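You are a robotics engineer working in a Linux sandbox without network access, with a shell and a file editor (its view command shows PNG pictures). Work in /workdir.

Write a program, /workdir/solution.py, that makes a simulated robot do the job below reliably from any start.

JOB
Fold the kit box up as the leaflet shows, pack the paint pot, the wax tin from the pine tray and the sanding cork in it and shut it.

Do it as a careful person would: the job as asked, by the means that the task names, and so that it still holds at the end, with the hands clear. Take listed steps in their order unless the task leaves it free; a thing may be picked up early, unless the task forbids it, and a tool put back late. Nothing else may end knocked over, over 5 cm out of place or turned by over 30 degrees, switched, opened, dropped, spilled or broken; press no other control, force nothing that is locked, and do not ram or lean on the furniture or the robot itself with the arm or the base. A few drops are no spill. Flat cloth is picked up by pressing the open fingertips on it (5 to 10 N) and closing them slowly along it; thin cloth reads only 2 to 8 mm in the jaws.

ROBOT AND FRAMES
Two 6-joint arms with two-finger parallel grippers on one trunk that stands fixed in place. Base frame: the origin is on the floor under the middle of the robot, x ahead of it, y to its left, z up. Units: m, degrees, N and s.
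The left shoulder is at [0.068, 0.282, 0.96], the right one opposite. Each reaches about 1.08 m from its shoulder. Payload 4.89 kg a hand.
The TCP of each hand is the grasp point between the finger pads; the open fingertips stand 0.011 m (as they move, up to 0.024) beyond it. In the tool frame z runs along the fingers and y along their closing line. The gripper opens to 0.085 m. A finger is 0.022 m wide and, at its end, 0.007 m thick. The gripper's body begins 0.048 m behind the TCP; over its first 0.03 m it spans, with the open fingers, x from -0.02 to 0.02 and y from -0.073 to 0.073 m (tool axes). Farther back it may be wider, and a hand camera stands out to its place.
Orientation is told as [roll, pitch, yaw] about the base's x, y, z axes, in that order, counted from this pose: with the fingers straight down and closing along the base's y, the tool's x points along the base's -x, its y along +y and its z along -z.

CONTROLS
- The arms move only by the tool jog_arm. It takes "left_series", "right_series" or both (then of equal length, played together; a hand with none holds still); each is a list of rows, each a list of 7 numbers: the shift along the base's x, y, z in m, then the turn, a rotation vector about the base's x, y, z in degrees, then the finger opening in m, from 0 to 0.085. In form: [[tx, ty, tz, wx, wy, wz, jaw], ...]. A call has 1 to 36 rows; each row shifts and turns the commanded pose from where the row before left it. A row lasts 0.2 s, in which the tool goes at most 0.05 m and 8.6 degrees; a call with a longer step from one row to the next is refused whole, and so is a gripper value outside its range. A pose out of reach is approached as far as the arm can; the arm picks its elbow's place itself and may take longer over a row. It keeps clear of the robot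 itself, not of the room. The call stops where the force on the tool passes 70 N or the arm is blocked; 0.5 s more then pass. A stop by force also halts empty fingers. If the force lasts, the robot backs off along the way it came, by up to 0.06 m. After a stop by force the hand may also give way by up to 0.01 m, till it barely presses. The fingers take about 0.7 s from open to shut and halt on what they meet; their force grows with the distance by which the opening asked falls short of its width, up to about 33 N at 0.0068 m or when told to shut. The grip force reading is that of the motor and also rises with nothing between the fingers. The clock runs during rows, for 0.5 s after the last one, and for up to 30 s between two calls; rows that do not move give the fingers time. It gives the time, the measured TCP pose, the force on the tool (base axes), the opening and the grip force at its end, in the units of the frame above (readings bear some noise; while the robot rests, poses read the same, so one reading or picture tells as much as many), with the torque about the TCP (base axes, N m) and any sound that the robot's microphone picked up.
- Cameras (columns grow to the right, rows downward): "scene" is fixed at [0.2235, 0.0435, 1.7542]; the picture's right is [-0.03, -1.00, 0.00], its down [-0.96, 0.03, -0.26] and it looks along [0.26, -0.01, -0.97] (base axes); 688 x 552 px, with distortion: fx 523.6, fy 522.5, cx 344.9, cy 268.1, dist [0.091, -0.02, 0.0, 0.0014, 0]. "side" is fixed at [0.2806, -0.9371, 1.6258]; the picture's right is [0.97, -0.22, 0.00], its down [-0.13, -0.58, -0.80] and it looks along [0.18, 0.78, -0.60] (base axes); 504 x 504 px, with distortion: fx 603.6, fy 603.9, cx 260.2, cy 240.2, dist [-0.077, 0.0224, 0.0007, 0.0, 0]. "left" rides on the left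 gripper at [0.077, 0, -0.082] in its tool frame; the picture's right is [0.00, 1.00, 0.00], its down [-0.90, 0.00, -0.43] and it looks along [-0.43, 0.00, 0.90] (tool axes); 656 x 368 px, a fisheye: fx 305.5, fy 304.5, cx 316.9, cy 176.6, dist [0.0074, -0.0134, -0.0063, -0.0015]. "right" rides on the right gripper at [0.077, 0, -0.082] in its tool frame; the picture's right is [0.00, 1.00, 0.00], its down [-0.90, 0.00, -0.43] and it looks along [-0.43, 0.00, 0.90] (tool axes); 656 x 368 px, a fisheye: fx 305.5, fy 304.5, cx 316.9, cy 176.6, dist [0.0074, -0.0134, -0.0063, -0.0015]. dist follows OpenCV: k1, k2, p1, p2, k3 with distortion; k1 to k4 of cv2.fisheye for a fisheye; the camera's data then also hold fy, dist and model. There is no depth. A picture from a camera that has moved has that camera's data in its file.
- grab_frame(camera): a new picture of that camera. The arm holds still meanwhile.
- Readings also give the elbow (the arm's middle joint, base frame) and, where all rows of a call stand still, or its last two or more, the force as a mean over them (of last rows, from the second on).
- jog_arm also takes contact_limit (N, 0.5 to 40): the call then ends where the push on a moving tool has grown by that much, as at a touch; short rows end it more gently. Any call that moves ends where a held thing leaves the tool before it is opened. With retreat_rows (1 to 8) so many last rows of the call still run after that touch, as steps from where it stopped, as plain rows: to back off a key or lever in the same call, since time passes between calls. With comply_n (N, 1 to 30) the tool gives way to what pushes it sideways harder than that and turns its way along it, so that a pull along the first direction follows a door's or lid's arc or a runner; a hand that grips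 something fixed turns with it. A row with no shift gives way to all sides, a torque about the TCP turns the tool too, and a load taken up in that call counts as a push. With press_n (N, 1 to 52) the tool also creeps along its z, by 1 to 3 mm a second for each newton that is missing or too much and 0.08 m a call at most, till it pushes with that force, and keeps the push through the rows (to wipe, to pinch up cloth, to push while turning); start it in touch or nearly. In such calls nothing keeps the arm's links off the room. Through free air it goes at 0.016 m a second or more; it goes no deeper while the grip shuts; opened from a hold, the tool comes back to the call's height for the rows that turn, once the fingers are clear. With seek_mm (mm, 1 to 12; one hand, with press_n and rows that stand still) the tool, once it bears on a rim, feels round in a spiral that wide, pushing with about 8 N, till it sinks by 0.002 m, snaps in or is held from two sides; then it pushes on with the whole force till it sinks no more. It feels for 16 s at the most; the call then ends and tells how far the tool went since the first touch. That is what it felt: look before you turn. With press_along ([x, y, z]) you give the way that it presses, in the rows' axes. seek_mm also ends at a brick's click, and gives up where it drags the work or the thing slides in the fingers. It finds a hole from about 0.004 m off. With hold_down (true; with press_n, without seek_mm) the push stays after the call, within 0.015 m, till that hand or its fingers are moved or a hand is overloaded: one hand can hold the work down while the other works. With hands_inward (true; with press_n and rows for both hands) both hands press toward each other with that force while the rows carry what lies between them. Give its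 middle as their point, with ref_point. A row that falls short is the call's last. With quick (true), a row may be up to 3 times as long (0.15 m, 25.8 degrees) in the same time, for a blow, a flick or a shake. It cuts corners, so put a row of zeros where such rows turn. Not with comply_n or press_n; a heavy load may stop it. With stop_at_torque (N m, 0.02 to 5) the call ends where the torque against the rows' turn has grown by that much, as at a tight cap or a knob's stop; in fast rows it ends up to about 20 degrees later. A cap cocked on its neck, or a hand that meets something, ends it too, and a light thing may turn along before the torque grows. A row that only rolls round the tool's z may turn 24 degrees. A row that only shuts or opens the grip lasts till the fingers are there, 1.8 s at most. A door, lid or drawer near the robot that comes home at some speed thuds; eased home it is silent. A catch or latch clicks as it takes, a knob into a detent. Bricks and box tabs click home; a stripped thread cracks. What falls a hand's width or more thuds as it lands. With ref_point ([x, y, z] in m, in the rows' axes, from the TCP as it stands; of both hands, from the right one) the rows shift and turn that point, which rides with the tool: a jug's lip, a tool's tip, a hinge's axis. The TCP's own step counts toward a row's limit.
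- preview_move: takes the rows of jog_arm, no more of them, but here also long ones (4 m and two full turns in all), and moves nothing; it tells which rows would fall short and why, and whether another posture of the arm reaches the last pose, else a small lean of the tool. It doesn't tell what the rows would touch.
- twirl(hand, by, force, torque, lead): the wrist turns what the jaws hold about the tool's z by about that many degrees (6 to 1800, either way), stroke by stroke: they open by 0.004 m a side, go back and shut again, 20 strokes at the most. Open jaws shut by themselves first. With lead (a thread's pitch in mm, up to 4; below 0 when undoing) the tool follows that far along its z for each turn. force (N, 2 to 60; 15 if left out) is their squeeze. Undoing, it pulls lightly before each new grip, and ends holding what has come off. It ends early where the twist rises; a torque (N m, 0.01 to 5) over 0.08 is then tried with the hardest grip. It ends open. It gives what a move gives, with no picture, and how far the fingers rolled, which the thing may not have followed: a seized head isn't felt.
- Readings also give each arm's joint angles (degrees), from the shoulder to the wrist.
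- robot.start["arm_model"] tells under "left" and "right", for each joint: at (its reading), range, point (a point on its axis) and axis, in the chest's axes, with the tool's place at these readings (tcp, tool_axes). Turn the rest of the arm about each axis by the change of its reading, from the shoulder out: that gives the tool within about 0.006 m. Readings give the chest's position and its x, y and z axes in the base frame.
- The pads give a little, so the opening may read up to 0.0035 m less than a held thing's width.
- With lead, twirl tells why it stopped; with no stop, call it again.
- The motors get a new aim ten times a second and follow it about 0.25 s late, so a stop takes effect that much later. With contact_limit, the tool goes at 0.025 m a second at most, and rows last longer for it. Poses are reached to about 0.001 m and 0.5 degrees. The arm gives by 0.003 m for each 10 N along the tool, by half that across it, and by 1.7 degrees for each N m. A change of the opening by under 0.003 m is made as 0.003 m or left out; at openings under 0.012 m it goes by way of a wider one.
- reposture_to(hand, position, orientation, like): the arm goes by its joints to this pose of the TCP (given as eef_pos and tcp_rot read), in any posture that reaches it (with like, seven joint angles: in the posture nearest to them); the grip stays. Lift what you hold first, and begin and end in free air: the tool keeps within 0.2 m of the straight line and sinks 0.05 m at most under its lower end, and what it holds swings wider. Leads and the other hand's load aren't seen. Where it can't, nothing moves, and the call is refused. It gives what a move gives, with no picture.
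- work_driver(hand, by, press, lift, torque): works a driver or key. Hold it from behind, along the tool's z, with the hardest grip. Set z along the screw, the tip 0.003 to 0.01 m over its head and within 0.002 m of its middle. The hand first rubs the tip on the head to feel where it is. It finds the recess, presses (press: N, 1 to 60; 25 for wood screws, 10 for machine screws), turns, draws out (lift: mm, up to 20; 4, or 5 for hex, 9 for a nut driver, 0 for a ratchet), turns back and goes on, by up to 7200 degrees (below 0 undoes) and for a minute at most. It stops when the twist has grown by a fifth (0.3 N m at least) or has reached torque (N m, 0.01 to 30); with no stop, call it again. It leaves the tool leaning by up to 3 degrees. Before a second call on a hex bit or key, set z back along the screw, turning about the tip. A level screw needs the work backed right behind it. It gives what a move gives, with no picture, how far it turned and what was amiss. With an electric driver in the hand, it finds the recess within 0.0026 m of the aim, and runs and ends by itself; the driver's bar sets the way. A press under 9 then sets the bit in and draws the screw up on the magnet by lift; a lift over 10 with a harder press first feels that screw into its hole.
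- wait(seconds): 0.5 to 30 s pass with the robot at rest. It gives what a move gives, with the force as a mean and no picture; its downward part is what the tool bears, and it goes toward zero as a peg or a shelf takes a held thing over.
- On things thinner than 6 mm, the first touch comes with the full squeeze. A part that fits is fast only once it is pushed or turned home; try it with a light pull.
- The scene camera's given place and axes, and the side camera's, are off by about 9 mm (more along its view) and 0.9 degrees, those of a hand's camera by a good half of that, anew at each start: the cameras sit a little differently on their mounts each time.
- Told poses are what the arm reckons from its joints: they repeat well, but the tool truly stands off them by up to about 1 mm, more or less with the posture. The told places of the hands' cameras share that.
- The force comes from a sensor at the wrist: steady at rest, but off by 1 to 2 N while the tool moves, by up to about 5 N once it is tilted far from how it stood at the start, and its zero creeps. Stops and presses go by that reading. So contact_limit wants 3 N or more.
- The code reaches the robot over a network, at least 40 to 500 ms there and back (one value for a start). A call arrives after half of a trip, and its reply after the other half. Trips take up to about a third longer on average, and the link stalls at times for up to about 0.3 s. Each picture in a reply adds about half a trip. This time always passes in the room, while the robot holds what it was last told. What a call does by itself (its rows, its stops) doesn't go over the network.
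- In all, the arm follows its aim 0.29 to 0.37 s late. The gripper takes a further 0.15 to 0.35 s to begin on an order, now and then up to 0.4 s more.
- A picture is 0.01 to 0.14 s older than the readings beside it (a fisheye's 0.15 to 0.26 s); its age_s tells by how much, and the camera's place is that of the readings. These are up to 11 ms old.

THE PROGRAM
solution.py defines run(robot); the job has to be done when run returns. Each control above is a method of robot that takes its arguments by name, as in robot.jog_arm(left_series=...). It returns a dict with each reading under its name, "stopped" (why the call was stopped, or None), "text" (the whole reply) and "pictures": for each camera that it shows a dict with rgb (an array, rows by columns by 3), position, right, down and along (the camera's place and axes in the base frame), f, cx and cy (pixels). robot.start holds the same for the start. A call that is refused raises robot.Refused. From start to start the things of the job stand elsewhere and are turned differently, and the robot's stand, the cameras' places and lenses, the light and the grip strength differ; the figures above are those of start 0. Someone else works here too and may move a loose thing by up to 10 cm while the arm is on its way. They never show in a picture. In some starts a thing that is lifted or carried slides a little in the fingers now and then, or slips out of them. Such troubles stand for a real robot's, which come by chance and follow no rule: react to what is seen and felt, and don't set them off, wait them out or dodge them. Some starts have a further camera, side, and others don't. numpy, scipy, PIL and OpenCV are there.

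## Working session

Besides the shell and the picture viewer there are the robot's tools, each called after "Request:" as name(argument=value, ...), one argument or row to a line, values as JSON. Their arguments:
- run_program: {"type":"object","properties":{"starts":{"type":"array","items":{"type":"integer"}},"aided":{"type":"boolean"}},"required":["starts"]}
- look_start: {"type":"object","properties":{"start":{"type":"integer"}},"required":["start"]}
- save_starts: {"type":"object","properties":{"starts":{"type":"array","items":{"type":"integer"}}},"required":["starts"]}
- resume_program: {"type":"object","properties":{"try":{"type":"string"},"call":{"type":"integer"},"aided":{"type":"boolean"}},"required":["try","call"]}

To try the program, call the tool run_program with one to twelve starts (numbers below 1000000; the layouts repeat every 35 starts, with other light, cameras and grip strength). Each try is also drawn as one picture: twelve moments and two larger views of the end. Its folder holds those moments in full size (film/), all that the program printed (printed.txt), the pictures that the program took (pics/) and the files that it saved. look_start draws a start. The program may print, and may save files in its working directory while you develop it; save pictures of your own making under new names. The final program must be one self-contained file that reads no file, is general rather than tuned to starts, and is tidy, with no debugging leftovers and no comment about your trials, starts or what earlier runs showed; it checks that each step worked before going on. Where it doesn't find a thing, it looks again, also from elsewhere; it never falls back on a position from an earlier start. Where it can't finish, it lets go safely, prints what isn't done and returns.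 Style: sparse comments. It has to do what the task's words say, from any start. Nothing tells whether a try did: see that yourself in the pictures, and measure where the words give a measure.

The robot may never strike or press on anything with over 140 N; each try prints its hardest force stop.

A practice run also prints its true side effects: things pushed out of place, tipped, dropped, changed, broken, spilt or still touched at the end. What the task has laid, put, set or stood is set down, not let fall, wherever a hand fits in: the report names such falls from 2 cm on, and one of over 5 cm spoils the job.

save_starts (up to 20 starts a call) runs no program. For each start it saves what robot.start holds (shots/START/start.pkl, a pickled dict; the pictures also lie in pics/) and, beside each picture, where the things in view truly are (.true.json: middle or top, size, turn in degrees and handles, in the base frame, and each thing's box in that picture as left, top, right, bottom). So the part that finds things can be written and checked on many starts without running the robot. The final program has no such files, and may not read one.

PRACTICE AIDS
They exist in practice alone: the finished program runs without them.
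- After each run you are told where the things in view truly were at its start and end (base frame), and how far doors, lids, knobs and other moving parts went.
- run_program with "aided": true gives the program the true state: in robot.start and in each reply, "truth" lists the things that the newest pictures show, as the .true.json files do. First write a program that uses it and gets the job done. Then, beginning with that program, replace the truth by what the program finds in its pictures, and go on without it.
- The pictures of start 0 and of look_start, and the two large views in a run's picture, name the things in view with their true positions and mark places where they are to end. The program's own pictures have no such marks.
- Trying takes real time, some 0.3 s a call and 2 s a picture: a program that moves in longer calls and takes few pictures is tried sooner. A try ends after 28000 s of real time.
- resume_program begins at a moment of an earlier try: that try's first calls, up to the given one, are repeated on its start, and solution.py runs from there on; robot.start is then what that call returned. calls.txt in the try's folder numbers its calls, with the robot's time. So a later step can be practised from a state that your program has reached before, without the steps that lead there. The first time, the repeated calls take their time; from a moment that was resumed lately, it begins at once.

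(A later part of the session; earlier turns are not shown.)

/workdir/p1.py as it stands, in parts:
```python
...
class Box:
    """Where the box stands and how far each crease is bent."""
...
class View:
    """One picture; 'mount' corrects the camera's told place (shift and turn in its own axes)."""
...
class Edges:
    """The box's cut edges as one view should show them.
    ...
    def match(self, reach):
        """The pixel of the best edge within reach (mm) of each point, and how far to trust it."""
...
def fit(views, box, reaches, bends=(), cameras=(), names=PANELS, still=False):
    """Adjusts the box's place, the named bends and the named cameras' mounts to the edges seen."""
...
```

```bash
cd /workdir && cat dev.py st.py e.py mk.sh s.py
```

```text
# ================= dev only
import pickle,time,traceback
np.set_printoptions(suppress=True,precision=1,linewidth=200)
NAMES={'kit box '+k:v for k,v in {'front wall':'front wall','wall top':'wall top','inner wall':'inner wall','back wall':'back wall','lid':'lid','lid flap':'flap'}.items()}
for s_,w in((1,'left'),(-1,'right')):
    NAMES[f'kit box {w} side']=('side',s_); NAMES[f'kit box {w} lid wing']=('wing',s_)
    NAMES[f'kit box {w} back ear']=('ear',s_,1); NAMES[f'kit box {w} front ear']=('ear',s_,-1)
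def short(n): return n.replace(' wall','').replace('wall ','') if isinstance(n,str) else n[0][0]+'RL'[n[1]>0]+('fb'[n[2]>0] if len(n)>2 else '')
TRUE={}; LOG=dict(n=0,job=None,views=0)
_call=Arms.call
def call(self,control,**k):
    r=_call(self,control,**k); LOG['n']+=1
    tr=r.get('truth')
    if tr:
        for t in (tr['things'] if isinstance(tr,dict) else tr): TRUE[t['name']]=dict(t,at=LOG['n'])
    extra=[l for l in r['text'].split('\n') if l.startswith('heard')]
    st=r.get('stopped') or ''
    if extra or (st and 'changed by' not in st and 'left the tool' not in st): say(control,st[:110],extra)
    return r
Arms.call=call
def say(*a): print(f"[{LOG['n']} {LOG['job'].arms.reading['time_s']:.0f}s]",*a,flush=True)
def true_box():
    t=TRUE.get('kit box') or TRUE.get('kit box inside')
    if not t: return None
    return Box((*(1000*np.array(t.get('centre') or t['top'])[:2]),740),t['yaw']+90,{NAMES[k]:v['now'] for k,v in TRUE.items() if k in NAMES})
def report(job,what):
    b,t=job.box,true_box(); s=f'{what} {b.origin[0]:.0f},{b.origin[1]:.0f},{wrap(b.yaw):.0f}'
    if t: s+=f' err {(b.origin-t.origin)[0]:.1f},{(b.origin-t.origin)[1]:.1f},{wrap(b.yaw-t.yaw):.1f}'
    for n in PANELS:
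        e=b.bends[n]; tv=t.bends[n] if t else e
        if abs(e-LOG.get(n,0))>2.5 or abs(e-tv)>3: s+=f' {short(n)}={e:.0f}'+(f'({tv:.0f})' if t else ''); LOG[n]=e
    say(s)
_view=Job.view
def view(self,camera):
    v=_view(self,camera); t=true_box(); LOG['views']+=1
    pickle.dump(dict(camera=camera,pic=v.lens,mount=v.mount,clear=v.clear>0.5,box=(self.box.origin,self.box.yaw,self.box.bends),true=t and (t.origin,t.yaw,t.bends),things=dict(TRUE),by=traceback.extract_stack()[-2].name),open(f"v{LOG['n']:03d}.pkl",'wb'))
    return v
Job.view=view
def traced(name,after):
    if not hasattr(Job,name): return
    f=getattr(Job,name)
    def g(self,*a,**k):
        LOG['job']=self
        try: r=f(self,*a,**k)
        except Trouble as e:
            if not getattr(e,'told',0): say('TROUBLE in',name,e,'tips',self.arms.tip('left'),self.arms.tip('right')); e.told=1
            raise
        after(self,name,a); return r
    setattr(Job,name,g)
def state(j,name,a):
    say('==',name); t=j.table
    pickle.dump(dict(n=LOG['n'],box=(j.box.origin.tolist(),j.box.yaw,j.box.bends),mounts={k:v.tolist() for k,v in j.mounts.items()},table=(float(t.front),[x.tolist() for x in t.far],t.tray.tolist())),open(f'state_{name}.pkl','wb'))
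for n in('look','overlook'): traced(n,lambda j,n,a:report(j,n[:4]+a[0][0]))
traced('calibrate',lambda j,n,a:(report(j,'calib'),say(a[0],j.mounts[a[0]].round(1),'z',j.box.origin[2].round(1))))
for n in('survey','lay_out','raise_sides','turn_ears_in','lock_front','crease_lid','raise_back','pack','shut'): traced(n,state)
for n in('pry','hold','drag','tow','fold_ear'): traced(n,lambda j,n,a:None)
def resumed(robot,S):
    j=Job(robot); LOG['job']=j; LOG['n']=S['n']; j.box=Box(*S['box']); j.mounts={k:np.array(v) for k,v in S['mounts'].items()}
    f,far,tr=S['table']; j.table=Table(f,[np.array(x) for x in far],np.array(tr))
    for h in HANDS: j.arms.resync(h)
    return j
import sys,pickle,glob
d=glob.glob(f'runs/{sys.argv[1]}_*')[0]; S=pickle.load(open(f'{d}/state_{sys.argv[2]}.pkl','rb'))
import numpy as np
S['box']=(S['box'][0],float(S['box'][1]),{k:float(v) for k,v in S['box'][2].items()})
open('s.py','w').write('S='+repr(S)+'\n'); print(d.split('/')[1],'call',S['n'])
def run(robot):
    j=Job(robot); LOG['job']=j
    try:
        j.survey(); say(j.table.front); j.lay_out(); j.raise_sides(); j.turn_ears_in()
    except Trouble as e: say('END',e); j.view('scene')
#!/bin/sh
cat p1.py p2.py p3.py p4.py dev.py s.py e.py > solution.py 2>/dev/null; python3 -c "import ast;ast.parse(open('solution.py').read())"
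S={'n': 23, 'box': ([523.110159404595, 168.05373366745096, 740.2156353701139], 99.46098309261755, {'floor': 0.0, 'front wall': 0.0, 'wall top': 0.0, 'inner wall': 0.0, 'back wall': 0.0, 'lid': 0.0, 'flap': 0.0, ('side', 1): 0.0, ('wing', 1): 0.0, ('ear', 1, 1): 0.0, ('ear', 1, -1): 0.0, ('side', -1): 0.0, ('wing', -1): 0.0, ('ear', -1, 1): 0.0, ('ear', -1, -1): 0.0}), 'mounts': {'scene': [-7.938181498985535, 5.43046749413349, -7.731530664674234, 0.9253676909327143, -0.15218751077342635, -1.0597688294771206], 'side': [0.0, 0.0, 0.0, 0.0, 0.0, 0.0], 'left': [2.119478784439087, -1.3459572272306655, -2.9429497566509597, -0.23038874128352935, 0.06767930311858347, -0.718658119897472], 'right': [0.0, 0.0, 0.0, 0.0, 0.0, 0.0]}, 'table': (239.0, [[-200.0, -195.0, -190.0, -185.0, -180.0, -175.0, -170.0, -165.0, -160.0, -155.0, -150.0, -145.0, -140.0, -135.0, -130.0, -125.0, -120.0, -115.0, -110.0, -105.0, -100.0, -95.0, -90.0, -85.0, -80.0, -75.0, -70.0, -65.0, -60.0, -55.0, -50.0, -45.0, -40.0, -35.0, -30.0, -25.0, -20.0, -15.0, -10.0, -5.0, 0.0, 5.0, 10.0, 15.0, 20.0, 25.0, 30.0, 35.0, 40.0, 45.0, 50.0, 55.0, 60.0, 65.0, 70.0, 75.0, 80.0, 85.0, 90.0, 95.0, 100.0, 105.0, 110.0, 115.0, 120.0, 125.0, 130.0, 135.0, 140.0, 145.0, 150.0, 155.0, 160.0, 165.0, 170.0, 175.0, 180.0, 185.0, 190.0, 195.0, 200.0, 205.0, 210.0, 215.0, 220.0, 225.0, 230.0, 235.0, 240.0, 245.0, 250.0, 255.0, 260.0, 265.0, 270.0, 275.0, 280.0, 285.0, 290.0, 295.0, 300.0, 305.0, 310.0, 315.0, 320.0, 325.0, 330.0, 335.0, 340.0, 345.0, 350.0, 355.0, 360.0, 365.0, 370.0, 375.0, 380.0, 385.0, 390.0, 395.0, 400.0, 405.0, 410.0, 415.0, 420.0, 425.0, 430.0, 435.0, 440.0, 445.0, 450.0, 455.0, 460.0, 465.0, 470.0, 475.0, 480.0, 485.0, 490.0, 495.0, 500.0, 505.0, 510.0, 515.0, 520.0, 525.0, 530.0, 535.0, 540.0, 545.0, 550.0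, 555.0, 560.0], [785.0, 785.0, 785.0, 785.0, 785.0, 785.0, 785.0, 785.0, 785.0, 783.0, 781.0, 781.0, 781.0, 781.0, 781.0, 783.0, 789.0, 789.0, 789.0, 789.0, 789.0, 791.0, 791.0, 791.0, 791.0, 791.0, 791.0, 791.0, 793.0, 793.0, 793.0, 789.0, 789.0, 789.0, 789.0, 789.0, 789.0, 789.0, 789.0, 789.0, 789.0, 789.0, 789.0, 789.0, 791.0, 791.0, 791.0, 791.0, 795.0, 797.0, 797.0, 797.0, 797.0, 797.0, 797.0, 797.0, 797.0, 797.0, 797.0, 797.0, 797.0, 797.0, 797.0, 797.0, 797.0, 797.0, 797.0, 797.0, 797.0, 797.0, 797.0, 797.0, 797.0, 799.0, 799.0, 799.0, 799.0, 801.0, 801.0, 801.0, 801.0, 801.0, 803.0, 813.0, 813.0, 875.0, 875.0, 875.0, 875.0, 875.0, 875.0, 875.0, 875.0, 875.0, 855.0, 853.0, 851.0, 841.0, 837.0, 835.0, 831.0, 823.0, 821.0, 817.0, 817.0, 815.0, 815.0, 815.0, 815.0, 819.0, 821.0, 823.0, 825.0, 829.0, 843.0, 849.0, 875.0, 875.0, 875.0, 875.0, 875.0, 875.0, 875.0, 875.0, 875.0, 875.0, 875.0, 875.0, 875.0, 875.0, 875.0, 875.0, 875.0, 875.0, 875.0, 875.0, 875.0, 875.0, 875.0, 875.0, 875.0, 875.0, 875.0, 875.0, 875.0, 875.0, 875.0, 875.0, 875.0, 875.0, 875.0, 875.0, 875.0]], [[292.33326721191406, -228.30512237548828], [272.68968200683594, -131.7241668701172], [507.4527587890625, -83.97573852539062], [527.0963134765625, -180.5566864013672]])}
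```

```bash
cd /workdir && cat base.py
```

```text
import numpy as np, pickle, time
from scipy.spatial.transform import Rotation as Rot
R0=np.diag([-1.,1,-1])
np.set_printoptions(suppress=True,precision=1,linewidth=200)
def R2rpy(R): return Rot.from_matrix(R@R0.T).as_euler('xyz',degrees=True)
def rpy2R(rpy): return Rot.from_euler('xyz',rpy,degrees=True).as_matrix()@R0
def rot(ax,deg):
    ax=np.asarray(ax,float); return Rot.from_rotvec(ax/np.linalg.norm(ax)*deg,degrees=True).as_matrix()
X,Y,Z=np.eye(3)
def sin(a): return np.sin(np.radians(a))
def cos(a): return np.cos(np.radians(a))
def span(a,b,step): return np.linspace(a,b,int(np.ceil(abs(b-a)/step))+1)
def reach(jaw): return (np.sqrt(57.15**2-(jaw/2-5.5)**2)-32.9)
HANDS=('left','right')
class Bot:
    """poses in mm; waypoints are (tip, R, jaw) in the box frame"""
    def __init__(s,robot):
        s.r=robot; s.st=dict(robot.start); s.T={}; s.n=0
        s.take(robot.start)
        s.jaw={h:min(85,1000*s.st[h+'_opening']) for h in HANDS}
        s.cmd={}
        for h in HANDS: s.sync(h)
        s.o=np.zeros(3); s.Rb=np.eye(3)
    def take(s,r):
        s.st.update(r)
        tr=r.get('truth')
        if tr:
            for t in (tr['things'] if isinstance(tr,dict) else tr): s.T[t['name']]=t
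    def pose(s,h): return 1000*np.array(s.st[h+'_eef_pos']),rpy2R(s.st[h+'_tcp_rot'])
    def F(s,h): return np.array(s.st[h+'_contact_force'])
    def sync(s,h):
        p,R=s.pose(h); f=R.T@s.F(h)
        s.cmd[h]=(p-R@(f*[.15,.15,.3]),R)
    def tip(s,h,cmd=False):
        p,R=s.cmd[h] if cmd else s.pose(h)
        return s.Rb.T@(p+R[:,2]*reach(s.jaw[h])-s.o)
    def ori(s,h): return s.Rb.T@s.cmd[h][1]
    def go(s,step=40,ang=8,say='',**k):
        way={h:k.pop(h) for h in HANDS if h in k}
        if 'press_along' in k: k['press_along']=[float(x) for x in s.Rb@np.array(k['press_along'],float)]
        n=max(len(w) for w in way.values())
        todo=[{h:(s.o+s.Rb@np.asarray(w[min(i,len(w)-1)][0],float),s.Rb@w[min(i,len(w)-1)][1],w[min(i,len(w)-1)][2]) for h,w in way.items()} for i in range(n)]
        for h in way:
            p,R=s.pose(h)
            if np.linalg.norm(s.F(h))<2.5 and np.linalg.norm(p-s.cmd[h][0])>1.5: s.cmd[h]=(p,R)
        while todo:
            cur={h:(s.cmd[h][0]+s.cmd[h][1][:,2]*reach(s.jaw[h]),s.cmd[h][1],s.jaw[h]) for h in way}
            fine=[]
            for goal in todo:
                w={h:Rot.from_matrix(goal[h][1]@cur[h][1].T).as_rotvec(degrees=True) for h in way}
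                m=max([1]+[int(np.ceil(max(np.linalg.norm(goal[h][0]-cur[h][0])/step,np.linalg.norm(w[h])/ang)-1e-6)) for h in way])
                for q in np.arange(1,m+1)/m:
                    fine.append({h:(cur[h][0]+(goal[h][0]-cur[h][0])*q,Rot.from_rotvec(w[h]*q,degrees=True).as_matrix()@cur[h][1],cur[h][2]+(goal[h][2]-cur[h][2])*q) for h in way})
                cur=goal
            rows={h:[] for h in way}
            for goal in fine[:36]:
                for h in way:
                    t,R,j=goal[h]; p=t-R[:,2]*reach(j)
                    w=Rot.from_matrix(R@s.cmd[h][1].T).as_rotvec(degrees=True)
                    rows[h].append([float(x) for x in list((p-s.cmd[h][0])/1000)+list(w)+[min(0.085,max(0,j/1000))]])
                    s.cmd[h]=(p,R); s.jaw[h]=j
            r=s.r.jog_arm(**{h+'_series':rows[h] for h in way},**k); s.take(r); s.n+=1
            todo=fine[36:]; stop=r['stopped'] or ''
            for h in way:
                err=s.Rb.T@(s.pose(h)[0]-s.cmd[h][0])
                if stop or 'press_n' in k: s.sync(h)
                extra=[l for l in r['text'].split('\n') if not l.startswith(('left','right','time','chest','stopped','stops so'))]
                if (say and not todo) or (stop and 'changed by' not in stop) or extra or (np.abs(err).max()>5 and np.linalg.norm(s.F(h))<5 and not stop and 'press_n' not in k):
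                    print(f"[{s.n}] {s.st['time_s']} {say} {h[0]} tip",s.tip(h),'err',err,'F',s.Rb.T@s.F(h),'jaw',round(s.st[h+'_opening']*1000,1),stop[:70],extra or '')
            if 'left the tool' in stop:
                i=int(stop.split('row ')[1].split()[0]); todo=fine[i:]
                for h in way: s.jaw[h]=fine[i-1][h][2]
            elif 'changed by' in stop: break
            elif stop:
                s.look('side','scene','left','right'); raise RuntimeError(stop)
        return r
    def look(s,*cams):
        for c in cams or ('scene',):
            r=s.r.grab_frame(camera=c); s.take(r); s.n+=1
        B=s.T.get('kit box',{})
        print(f'   [{s.n}]',{''.join(w[0] for w in n[8:].split()) if n[8:]!='lid' else 'lid':t['now'] for n,t in s.T.items() if 'now' in t and abs(t['now'])>0.7 and not (abs(t['now']-90)<2 and n.endswith(('ear','side','top','front wall','inner wall')))},s.Rb.T@(1000*np.array(B.get('centre'))-s.o),B.get('yaw'),B.get('tilt'))
        return r
    def frame(s):
        b=s.T['kit box']; s.Rb=rot(Z,b['yaw']+90); s.o=1000*np.array(b['centre'][:2]+[0.74]); print('frame',s.o,b['yaw']+90)
def V(*a): return np.array(a,float)
def tool(az=0,lean=0,yaw=0):
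    """body leans by lean toward azimuth az; yaw about the fingers"""
    return rot([-sin(az),cos(az),0],lean)@rot(Z,yaw)@R0
def other(h): return 'left' if h=='right' else 'right'
def hold(b,h,u,v,R,n=38):
    b.go(**{h:[(V(u,v,80),R,0),(V(u,v,7),R,0)]})
    f0=b.Rb.T@b.F(h); d=V(0,0,0)
    for _ in range(3):
        t=b.tip(h,True)
        b.go(**{h:[(t+d,R,0)]*(5 if _==0 else 3)},press_n=n,press_along=[0,0,-1],hold_down=True)
        f=b.Rb.T@b.F(h)-f0; d=V(f[0],f[1],0)/4
        if np.hypot(*f[:2])<3 and f[2]>n-8: break
def up(b,h,w=90,jaw=None):
    t=b.tip(h); b.go(**{h:[(V(t[0],t[1],w),b.ori(h),b.jaw[h] if jaw is None else jaw)]})
def azim(d): return np.degrees(np.arctan2(d[1],d[0]))
def pry(b,h,hinge,out,L,R,top=72,push=14):
    """lift a flat panel by friction on its edge; returns where the edge was felt"""
    p=hinge+out*(L+11+5)
    b.go(**{h:[(p+90*Z,R,0),(p+5*Z,R,0)]})
    f0=b.Rb.T@b.F(h)
    b.go(**{h:[(p-6*Z,R,0)]},step=2,contact_limit=4)
    p[2]=b.tip(h)[2]-0.7
    t=p-out*7
    b.go(**{h:[(p,R,0),(t,R,0)]},step=3)
    for _ in range(5):
        f=b.Rb.T@b.F(h)-f0
        if f@out>push-2: break
        t=t-out*min(3,(push-f@out)/3.3)
        b.go(**{h:[(t,R,0)]},step=1.5)
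    felt=b.tip(h); pre=(felt-t)@out; print('  edge',felt,f,pre)
    hinge=hinge+out*((felt-hinge)@out-11-L)
    pre=max(pre,3.5)
    way=[(hinge+out*11+(out*cos(a)+Z*sin(a))*(L-pre)+Z*felt[2],R,0) for a in span(0,top,6)[1:]]
    b.go(**{h:way},say='pry')
    t=way[-1][0]
    b.go(**{h:[(t+Z*8+out*6,R,0),(hinge+out*(L+17)+Z*(L+6),R,0)]}); b.look(h)
    return hinge
def fold_way(hinge,out,L,top,R,low=13):
    way=[]
    for a in list(span(20,90,7))+list(span(90,top,8)[1:]):
        d=out*cos(a)+Z*sin(a)
        if a<=90: p=hinge+L*d-Z*(low-1)+out*1.2
        else: p=hinge+Z*0.8+(L-low)*d+0.8*(out*sin(a)-Z*cos(a))
        way.append((p+out*11,R,0))
    return way
def crease(b,h,hinge,out,L,top,dwell,R):
    hinge=pry(b,h,hinge,out,L,R)
    way=fold_way(hinge,out,L,top,R)
    b.go(**{h:[(way[0][0]+out*4,R,0)]+way+way[-1:]*int(5*dwell)},say='fold'); b.look(h)
    b.go(**{h:way[:10:-2]+[(hinge+out*45+Z*(L-9),R,0),(hinge+out*45+Z*90,R,0)]}); b.look(h)
def chain(A,rho,r,off=0.8):
    """point on the outer face of the inner wall, r from its crease"""
    d=lambda a:V(-cos(a),0,sin(a))
    return V(-69.5,0,0.8)+53*d(A)+4.8*d(A+rho/2)+r*d(A+rho)+off*d(A+rho-90)
def front(b,h):
    R=tool(); out=-X; v=-10*Y
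    du=pry(b,h,V(-125,0,0)+v,out,55,R,top=78)[0]+125; print('du',du)
    way=[]
    for A,rho in [(0,r) for r in span(18,50,8)]+[(A,50) for A in span(0,88,6)[1:]]:
        way.append(chain(A,rho,52.7)-Z*13 if A+rho<90 else chain(A,rho,40))
    way=[(p+v+X*(du-11),R,0) for p in way]
    way=[(way[0][0]-X*4,R,0)]+way
    for a,c in((0,6),(6,11),(11,16),(16,25)):
        b.go(**{h:way[a:c]},say='front'); b.look(h)
    b.go(**{h:way[-1:]*10+[(V(-110,-10,115),R,0),(V(-165,-10,130),R,0)]}); b.look(h)
    v=-30*Y
    def grip(inner,lean,jaw,c):
        R=tool(180,lean,90); y=rot(-Y,lean)@X
        return (inner-y*(jaw/2+c)+v+X*du,R,jaw)
    way=[grip(chain(40,20,40),25,85,9)]
    b.go(**{h:[(way[0][0]+V(-15,0,50),)+way[0][1:],way[0]]})
    way=[grip(chain(A,rho,40),lean,85,7) for A,rho,lean in((55,25,25),(70,30,25),(82,35,22),(88,40,18),(89,50,14),(89,60,10),(89,75,10))]
    b.go(**{h:way},step=10,say='roll1'); b.look(h)
    def both(rho,r):
        p=chain(89,rho,r); lean=np.interp(rho,[100,150],[10,0])
        return grip(p,lean,max(0,(p[0]+71)/cos(lean)),0)
    way=[grip(chain(89,90,42),10,65,0)]+[both(rho,42) for rho in (100,110,120,130)]
    b.go(**{h:way},step=5,say='roll2'); b.look(h)
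    b.go(**{h:[both(rho,40) for rho in (140,150,160,168)]},step=5,say='roll3'); b.look(h)
    p,R,j=both(176,38)
    b.go(**{h:[(p,R,j)]*3},step=5,say='roll4'); b.look(h)
    p=V(-67.1+du,-30,16)
    b.go(**{h:[(p,R,3)]*5},step=5,say='roll5'); b.look(h)
    b.go(**{h:[(p,R,30)]*3+[(p+Z*80,R,30)]}); b.look(h)
def ear(b,h,s,e,top=154,side=87,w=30,dwell=3):
    r=36; wall=83.5+w/np.tan(np.radians(side))
    H=V(e*67.3,s*(83.5+(w+8)/np.tan(np.radians(side))),w)
    def axes(a): return V(e*cos(a),-s*sin(a),0),V(e*sin(a),s*cos(a),0)
    def wrench(a,slack=0):
        d,n=axes(a); y=V(e,0,0)
        for _ in range(4):
            x=np.cross(y,Z)
            f1=H+r*d+n*(11*abs(n@x)+3.5*abs(n@y)+1+slack)
            f2=V(e*26,s*(wall-1-slack-11*abs(x[1])-3.5*abs(y[1])),w)
            y=(f1-f2)/np.linalg.norm(f1-f2)
        yaw=azim(y*e)-90*s
        return ((f1+f2)/2,tool(yaw=(yaw+180)%360-180),min(85,np.linalg.norm(f1-f2)-7))
    p,R,j=wrench(-8,6)
    b.go(**{h:[(p+Z*60,R,j)]})
    b.go(**{h:[(p,R,j)]+[wrench(a) for a in span(0,100,8)]},step=15,say='wrench'); b.look(h)
    p,R,j=wrench(25,6)
    b.go(**{h:[wrench(a,3) for a in(80,60,40)]+[(p,R,j),(p+Z*55,R,j)]}); b.look(h)
    R=tool()
    def at(a):
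        d,n=axes(a)
        return H+r*d+n*(11*abs(sin(a))+3.5*abs(cos(a))+1)
    way=[(at(a)+V(0,s*46,0),R,85) for a in span(20,115,12)]
    b.go(**{h:[(way[0][0]+Z*55,R,85)]+way},say='ear')
    gap=47*np.tan(np.radians(180-top))+2
    c=V(e*(67.3-36),H[1]+s*(1.5-gap/2),w)
    b.go(**{h:[(c,R,gap)]*(1+5*dwell)},step=3,say='pinch')
    b.look(h)
    b.go(**{h:way[::-1][:1]},step=4)
    b.go(**{h:way[::-1][1:6]+[(way[::-1][5][0]+Z*55,R,85)]})
def lidpt(A,rho,r,off=0.8):
    d=lambda a:V(cos(a),0,sin(a))
    return V(69.5,0,0.8)+53.1*d(A)+r*d(A+rho)+off*d(A+rho-90)
def pack(b,name,width,spot):
    h='right'; T=b.T[name]; c=b.Rb.T@(1000*np.array(T['centre'])-b.o); print(name,T.get('size'),c,T['yaw'])
    yaw=T['yaw']-azim(b.Rb[:,0])+(0 if 'cork' in name else 90); yaw=(yaw+90)%180-90
    R=tool(yaw=yaw); p=V(c[0],c[1],14)
    b.go(right=[(p+Z*110,R,width+20),(p+Z*30,R,width+20)]); b.look(h)
    b.go(right=[(p,R,width+20)],step=15)
    b.go(right=[(p,R,width-8)],say='grip')
    R1=tool(); j=width-8
    b.go(right=[(p+Z*90,R,j),(V(*spot,104),R1,j),(V(*spot,18),R1,j)],step=30,say='over')
    b.go(right=[(V(*spot,6),R1,j)],step=2,contact_limit=4,say='down')
    t=b.tip(h)
    b.go(right=[(t,R1,width+6)]*2,say='open')
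    b.go(right=[(t+Z*100,R1,width+6)],step=25); b.look(h)
FINGER=np.array([(x,y,-h) for x in(-11,0,11) for h in range(0,38) for y in((-7,7) if h<6 else(-12.5,12.5))],float)
def rod(A,rho,r,v,lean):
    R=tool(-90,lean,90); n=V(sin(A+rho),0,-cos(A+rho))
    pts=FINGER@R.T; pts=pts[pts[:,1]+v>-80.5]
    p=lidpt(A,rho,r)-n*(pts@n).min()+v*Y
    p[2]=max(p[2],11*sin(lean)+1)
    return p,R,0
def brace(b,n=20):
    R=tool(180,20)
    b.go(left=[(V(-80,0,120),R,70),(V(-67,0,66),R,70)])
    b.go(left=[(V(-67,0,66),R,70)]*5,press_n=n,press_along=[0,0,-1],hold_down=True,say='brace')
def flap_tip(A,ab,phi,r=45.3):
    d=lambda a:V(cos(a),0,sin(a))
    return lidpt(A,ab-A,132.1,0)+r*d(ab+phi)
def rod2(ab,r=None):
    A=np.interp(ab,[14,35,75,108,124,140],[0,10,40,70,84,89])
    I=lambda *y:np.interp(ab,[14,40,60,90,110,130,150],y)
    R=tool(I(-90,-90,-90,-90,-60,0,0),I(33,35,38,38,38,35,24),90)
    v=I(-84,-79,-78,-76,-55,0,0); r=r or I(64,62,60,58,58,60,62)
    n=V(sin(ab),0,-cos(ab))
    pts=FINGER@R.T; pts=pts[pts[:,1]+v>-80.5]
    p=lidpt(A,ab-A,r)-n*(pts@n).min()+v*Y
    p[2]=max(p[2],11*sin(33)+1)
    return p,R,0
def under(A,rho,r,v,R):
    n=V(sin(A+rho),0,-cos(A+rho)); pts=FINGER@R.T; pts=pts[pts[:,1]+v>-80.5]
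    k=np.argmin(pts@n); p=lidpt(A,rho,r)-pts[k]*V(1,0,1)+v*Y
    return p,R,0
```

```bash
cd /workdir && for r in 016 023 026 030; do echo "=== $r"; awk '/^def run/{p=1} p' runs/${r}_start29/solution.py; done; ls runs/034_*; nproc
```

```text
=== 016
def run(robot):
    b=Bot(robot); b.o=V(446,186,740); h='right'; du=8.69
    R=tool(yaw=90); p=V(-66.8+du,-30,22); RL=tool(90,20,-90)
    t=V(-66.8+du,40,53)
    for j in (5,0):
        b.go(**{h:[(p,R,j)]*4},step=5,say='pinch'); b.look(h)
    b.go(left=[(t-Z*5,RL,0)],step=2,say='down'); b.look(h)
    b.go(**{h:[(p-Z*10,R,0)]*4},step=2,say='lower'); b.look(h)
    p=p-Z*10
    b.go(**{h:[(p,R,15)]*3}); b.look(h)
    b.go(left=[(t+Z*30,RL,0)]); b.look(h)
    b.go(**{h:[(p+Z*80,R,15)]}); b.look(h)
    b.go(left=[(V(100,150,200),tool(yaw=-80),0)],right=[(V(-30,-120,120),tool(yaw=90),85)])
    b.look('scene','side','right')
=== 023
def run(robot):
    b=Bot(robot); b.frame()
    b.go(right=[(V(150,-150,130),tool(),0)],left=[(V(150,100,130),tool(yaw=-90),0)])
    hold(b,'left',150,32,tool(90,20,-90))
    crease(b,'right',V(254.7,-10,0),X,45.3,98,0.4,tool())
    b.go(right=[(V(205,-150,110),tool(yaw=90),0)])
    up(b,'left',60)
    hold(b,'left',195,35,tool(90,15,-90))
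    crease(b,'right',V(205,-80,0),-Y,46,148,6,tool(yaw=90))
    up(b,'left',110)
    b.go(left=[(V(205,150,110),tool(yaw=-90),0)],right=[(V(195,-45,110),tool(-90,15,90),0)])
    hold(b,'right',195,-35,tool(-90,15,90))
    crease(b,'left',V(205,80,0),Y,46,148,6,tool(yaw=-90))
    up(b,'right',110)
    R=tool()
    b.go(left=[(V(100,150,150),tool(yaw=-45),70),(V(-70,30,130),tool(180,20),70)],right=[(V(250,-60,130),tool(yaw=45),0),(V(312,-10,110),R,0)])
    b.look('scene','left','right'); b.frame()
    brace(b)
    def at(ab,phi):
        p=flap_tip(0,ab,phi)-16*Z if ab+phi<90 else flap_tip(0,ab,phi,29)
        return p+V(12,-10,0),R,0
    way=[at(0,phi) for phi in (35,45,55,65,72)]+[at(ab,72) for ab in span(0,52,6)[1:]]
    b.go(right=[(way[0][0]+X*5,R,0)]+way[:5],say='flap'); b.look('right')
    b.go(right=way[5:],say='lift'); b.look('right')
    t=way[-1][0]
    b.go(right=[(t+V(25,0,15),R,0),(t+V(60,0,40),R,0)]); b.look('right')
    p,R,j=rod2(14); p[2]=11*sin(33)+1
    b.go(right=[(V(200,-150,150),tool(-90,10,50),0),(p+V(0,-25,80),R,0),(p+V(0,-25,0),R,0)])
    b.go(right=[(p+V(0,-5,0),R,0)],step=5,say='in'); b.look('right')
    for a,c in((14,60),(60,100)):
        b.go(right=[rod2(x) for x in span(a,c,5)[1:]],say='up'); b.look('right')
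    R=tool(-60,38,90); n=V(1,0,0)
    def low(A,rho,r):
        n=V(sin(A+rho),0,-cos(A+rho)); pts=FINGER@R.T
        return lidpt(A,rho,r)-n*(pts@n).min()-55*Y,R,0
    b.go(right=[low(66,36,40),low(75,28,20),low(85,22,8),low(90,20,8)]+[low(90,20,8)]*25,step=8,say='wall'); b.look('right')
    p=low(90,20,8)[0]
    b.go(right=[(p+V(20,-15,0),R,0),(p+V(35,-50,0),R,0),(p+V(35,-70,60),R,0)],step=8); b.look('right')
    b.go(left=[(V(-80,0,120),tool(180,20),70),(V(-40,200,170),tool(),70)],right=[(V(0,-200,160),tool(),0)])
    b.look('scene','side'); b.frame()
    for a in(('paint pot',46,(-27,32)),('wax tin',52,(35,29)),('sanding cork',45,(0,-32))): pack(b,*a)
    b.look('scene','side')
=== 026
def run(robot):
    b=Bot(robot); b.frame(); h='right'
    RL=tool(90,15,-90)
    def at(A,rho,jaw,back=0):
        ab=A+rho; R=tool(0,35-ab)
        return lidpt(A,rho,66,-27)+V(0,-81.3,0)-R[:,2]*back,R,jaw
    b.go(left=[(V(-25,30,130),RL,0)],right=[(V(250,-80,140),tool(),30),at(0,0,30,70)])
    hold(b,'left',-25,30,RL,25)
    b.go(right=[at(0,0,30)],step=20)
    b.go(right=[at(0,0,0)]*2,say='grip'); b.look(h)
    for a,c in((0,45),(45,88)):
        b.go(right=[at(A,-A/20,0) for A in span(a,c,4)[1:]],say='up'); b.look(h)
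    b.go(right=[at(88,-4.4,0)]*25,say='dwell')
    b.go(right=[at(A,-A/20,0) for A in span(88,54,4)[1:]],say='down'); b.look(h)
    b.go(right=[at(54,-2.7,30)]*3+[at(54,-2.7,30,50)]); b.look(h)
    t=b.tip(h)
    b.go(right=[(t+V(0,-80,20),tool(),30)])
    up(b,'left',100)
    b.go(left=[(V(-40,200,170),tool(),70)],right=[(V(0,-200,160),tool(),0)])
    b.look('scene','side'); b.frame()
    for a in(('paint pot',46,(-27,32)),('wax tin',52,(35,29)),('sanding cork',45,(0,-32))): pack(b,*a)
    b.look('scene','side')
=== 030
def run(robot):
    b=Bot(robot); b.frame(); h='right'
    R=tool(yaw=90); p=V(-67.1,0,30)
    b.go(left=[(V(-60,60,140),tool(yaw=45),20),(p+80*Z,R,20),(p,R,20),(p,R,0)],right=[(V(50,-330,200),tool(),0)])
    sh=V(45,-15,0)
    b.go(left=[(p,R,0)]*2+[(rot(Z,-a)@p+sh*a/90,rot(Z,-a)@R,0) for a in span(0,90,5)],step=15)
    p=rot(Z,-90)@p+sh; R=rot(Z,-90)@R
    b.go(left=[(p,R,20)]*3+[(p+80*Z,R,20)]); b.look('scene'); b.frame()
    def push(ab):
        I=lambda *y:np.interp(ab,[25,50,90,105,120,137,150],y)
        return behind(I(25,44,80,89,89.5,89.5,89),ab,I(108,110,112,112,102,85,68),I(30,28,25,25,25,25,22))
    p,R,j=push(30); print(p)
    RL=tool(180,30)
    b.go(left=[(V(-90,0,120),RL,70),(V(-67,0,66),RL,70)])
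    b.go(left=[(V(-67,0,66),RL,70)]*5,press_n=18,press_along=[0,0,-1],hold_down=True,say='brace')
    b.go(right=[(p+V(50,0,60),R,0),(p+V(25,0,0),R,0)])
    for a,c in((30,60),(60,90),(90,115),(115,137)):
        b.go(right=[push(x) for x in span(a,c,5)],say='up'); b.look(h)
    b.go(left=[(V(-78,0,66),RL,70),(V(-125,0,100),RL,70),(V(-125,0,120),tool(),0)]); b.look('left')
    b.go(right=[push(x) for x in span(137,150,3)[1:]],say='150'); b.look('left')
    def astride(ab,lam,j):
        e=V(-cos(lam),0,sin(lam))
        return lidpt(89,ab-89,62,0.8+7*max(0,sin(180-ab-lam)))-e*j/2,tool(0,lam,90),j
    def wrench(ab,j=70):
        rear=V(71.3,0,40); n=V(sin(ab),0,-cos(ab))
        lam=180-ab+np.degrees(np.arcsin((lidpt(89,ab-89,62)-rear)@n/j))
        return rear+V(-cos(lam),0,sin(lam))*j/2,tool(0,lam,90),j
    b.go(right=[astride(150,22,j) for j in span(0,85,8)]+[astride(150,22,85)]*2+[astride(150,l,85) for l in (30,36,40)]+[wrench(150)]*3,step=6,say='wrench'); b.look('left','side')
    def guide(ab,phi):
        d=ab+phi
        return flap_tip(89,ab,phi,36)+0.8*V(sin(d),0,-cos(d))-11*X,tool(),0
    way=[guide(150,f) for f in span(40,102,6)]
    print(way[-1][0])
    b.go(left=[(way[0][0]+V(-3,0,15),tool(),0)]); b.look('left')
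    for a,c in((0,4),(4,8),(8,20)):
        b.go(left=way[a:c],step=5,say='tuck'); b.look('left')
    for ab,u,z,lean in((154,-69,66,4),(158,-70,60,8),(163,-71.5,60,12),(168,-73,60,14)):
        t=V(u,0,z)
        b.go(left=[(t,tool(180,lean),0)],right=[wrench(ab)],step=4,say='lower'); b.look('left')
    b.go(left=[(t+V(-35,0,10),tool(180,14),0)],step=8); b.look('left')
    b.go(right=[wrench(ab) for ab in span(168,181,2)],step=4,say='home'); b.look('left')
    robot.wait(seconds=10)
    p,R,j=wrench(181)
    b.go(right=[(p+V(3,0,12),R,78),(p+V(10,0,60),R,78)],step=4); b.look('left')
    b.go(right=[(V(200,0,170),tool(yaw=90),0)],left=[(V(-150,0,170),tool(),70)])
    b.look('side','scene'); robot.wait(seconds=20); b.look('side')
runs/034_start16:
calls.txt
film
film.png
pics
printed.txt
solution.py
state_lay_out.pkl
state_raise_sides.pkl
state_survey.pkl
state_turn_ears_in.pkl
v002.pkl
v006.pkl
v012.pkl
v015.pkl
v018.pkl
v021.pkl
v023.pkl
v036.pkl
v048.pkl
v054.pkl
v057.pkl
v060.pkl
v063.pkl
v075.pkl
v085.pkl
v090.pkl
v102.pkl
v112.pkl
v117.pkl
v127.pkl
v144.pkl
v155.pkl
v172.pkl

runs/034_start21:
calls.txt
film
film.png
pics
printed.txt
solution.py
state_lay_out.pkl
state_survey.pkl
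v002.pkl
v006.pkl
v012.pkl
v015.pkl
v018.pkl
v021.pkl
v023.pkl
v039.pkl
v051.pkl
v063.pkl
v069.pkl
v072.pkl
v075.pkl
v078.pkl
v090.pkl
v099.pkl
v108.pkl
v113.pkl
v116.pkl
2
```

```bash
cd /workdir && cat runs/034_start16/printed.txt | head -60; python3 -c "
import pickle,glob
for f in sorted(glob.glob('runs/034_start16/v*.pkl')):
    d=pickle.load(open(f,'rb')); print(f[-8:],d['camera'],d['by'],d['true'][0],d['true'][1],d['things']['kit box'].get('at'), d['pic'].get('age_s'))
d=pickle.load(open('runs/034_start16/v063.pkl','rb'))
print({k:v for k,v in d['pic'].items() if k!='rgb'})
print(d['things']['kit box'])
"
```

```text
[6 9s] overl 524,166,99 err 1.6,-0.5,-0.2
[12 21s] overl 524,165,99 err 1.8,-0.6,-0.2
[21 36s] calib 523,168,99 err 1.0,2.3,0.5
[21 36s] left [ 2.  -1.4 -2.8 -0.2  0.1 -0.7] z 740.1
[23 40s] == survey
[23 40s] 239.0
[36 72s] overl 484,159,5 err 0.5,1.0,1.0
[48 95s] overl 467,167,-0 err 0.4,0.7,0.7
[54 104s] overr 465,159,-1 err -2.4,-6.7,0.5
[63 119s] calib 465,165,1 err -2.0,-0.8,1.8
[63 119s] right [ 5.1  0.8  0.6  0.   0.5 -1.2] z 740.1
[63 119s] == lay_out
[75 139s] lookl 469,168,-0 err 1.7,1.6,0.8
[85 157s] lookl 470,167,-0 err 2.6,0.8,0.8 sL=34(35)
[90 175s] lookl 469,167,-0 err 2.3,1.2,0.7 sL=83(84)
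[102 194s] lookr 462,166,1 err -5.1,1.1,1.7
[112 212s] lookr 461,167,1 err -5.8,0.7,1.8 sR=34(35)
[117 230s] lookr 462,166,1 err -5.0,0.2,1.9 sR=84(84)
[117 230s] == raise_sides
[127 248s] lookr 463,166,1 err -3.7,0.1,1.8 eRb=-3(-1)
[144 310s] lookr 464,166,1 err -3.2,0.4,1.9 sR=79(78) eRb=92(89) eRf=88(88)
[155 328s] lookl 469,167,-0 err 2.2,1.5,1.0 eLb=-9(-1)
[172 392s] lookl 469,168,-0 err 2.4,1.5,1.0 sL=78(78) eLb=93(90) eLf=90(90)
[172 392s] == turn_ears_in
v002.pkl scene survey [522. 166. 740.] 99.0 2 0.115
v006.pkl left overlook [522. 166. 740.] 99.0 6 0.164
v012.pkl left overlook [522. 166. 740.] 99.0 12 0.184
v015.pkl left calibrate [522. 166. 740.] 99.0 15 0.168
v018.pkl left calibrate [522. 166. 740.] 99.0 18 0.174
v021.pkl left calibrate [522. 166. 740.] 99.0 21 0.184
v023.pkl scene survey [522. 166. 740.] 99.0 23 0.118
v036.pkl left overlook [484. 158. 740.] 4.0 36 0.161
v048.pkl left overlook [467. 166. 740.] -1.0 48 0.179
v054.pkl right overlook [467. 166. 740.] -1.0 54 0.164
v057.pkl right calibrate [467. 166. 740.] -1.0 57 0.188
v060.pkl right calibrate [467. 166. 740.] -1.0 60 0.175
v063.pkl right calibrate [467. 166. 740.] -1.0 63 0.164
v075.pkl left look [467. 166. 740.] -1.0 75 0.186
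v085.pkl left look [467. 166. 740.] -1.0 85 0.182
v090.pkl left look [467. 166. 740.] -1.0 90 0.173
v102.pkl right look [467. 165. 740.] -1.0 102 0.188
v112.pkl right look [467. 166. 740.] -1.0 112 0.174
v117.pkl right look [467. 166. 740.] -1.0 117 0.182
v127.pkl right look [467. 166. 740.] -1.0 127 0.16
v144.pkl right look [467. 166. 740.] -1.0 144 0.173
v155.pkl left look [467. 166. 740.] -1.0 155 0.186
v172.pkl left look [467. 166. 740.] -1.0 172 0.168
{'position': array([0.4911, 0.0829, 0.9625]), 'right': array([-0.9847,  0.1745,  0.0015]), 'down': array([0.1578, 0.8866, 0.4348]), 'along': array([ 0.0746,  0.4283, -0.9006]), 'f': 305.5, 'cx': 316.9, 'cy': 176.6, 'fy': 304.5, 'dist': array([ 0.0074, -0.0134, -0.0063, -0.0015]), 'model': 'fisheye', 'age_s': 0.164}
{'name': 'kit box', 'centre': [0.467, 0.166, 0.741], 'size': [0.167, 0.139, 0.002], 'yaw': -91.0, 'tilt': 0, 'foot_top_z': [0.74, 0.742], 'at': 63}
```

```bash
cd /workdir && cat > an.py <<'EOF'
import pickle,glob,sys
exec(open('p1.py').read())
np.set_printoptions(suppress=True,precision=2,linewidth=200)
def load(f):
    d=pickle.load(open(f,'rb')); v=View(d['camera'],d['pic'],d['mount'].copy()); v.clear=d['clear'].astype(np.float32); v.d=d; return v
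def draw(v,box,scale=2,reach=2):
    im=cv2.resize(v.rgb,None,fx=scale,fy=scale,interpolation=cv2.INTER_CUBIC); e=Edges(v,box); g,t=e.match(reach)
    for p,s,tt in zip(e.pixels,e.seen,t):
        if s: cv2.circle(im,tuple((((p+.5)*scale-.5)*16).round().astype(int)),12,(255,0,0) if tt>.3 else (0,0,255),-1,cv2.LINE_AA,4)
    return im
def save(name,ims,cols=1):
    rows=[np.hstack(ims[i:i+cols]) for i in range(0,len(ims),cols)]
    cv2.imwrite(name,np.vstack(rows)[...,::-1])
EOF
cat > t1.py <<'EOF'
exec(open('an.py').read())
vs=[load(f'runs/034_start16/v{n:03d}.pkl') for n in (54,57,60,63)]
box=Box(*vs[0].d['true']); 
for v in vs: v.mount=np.zeros(6)
b=fit(vs,box,(14,7,3,1.5),cameras=('right',)); print(b.origin,b.yaw,vs[0].mount)
b=fit(vs,b,(3,1.5,1),cameras=('right',)); print(b.origin,b.yaw,vs[0].mount)
b=fit(vs,b,(3,1.5,1),cameras=('right',)); print(b.origin,b.yaw,vs[0].mount)
save('a.png',[draw(v,b,1.3) for v in vs],2)
EOF
python3 t1.py
```

```text
[464.99 165.19 740.  ] 0.8014910804609732 [ 5.13  0.73  0.71  0.04  0.5  -1.18]
[465.01 165.13 740.  ] 0.8944039782992702 [ 4.99  0.71  0.7   0.04  0.54 -1.26]
[465.02 165.07 740.  ] 0.9671683421440429 [ 4.86  0.7   0.69  0.04  0.58 -1.33]
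```

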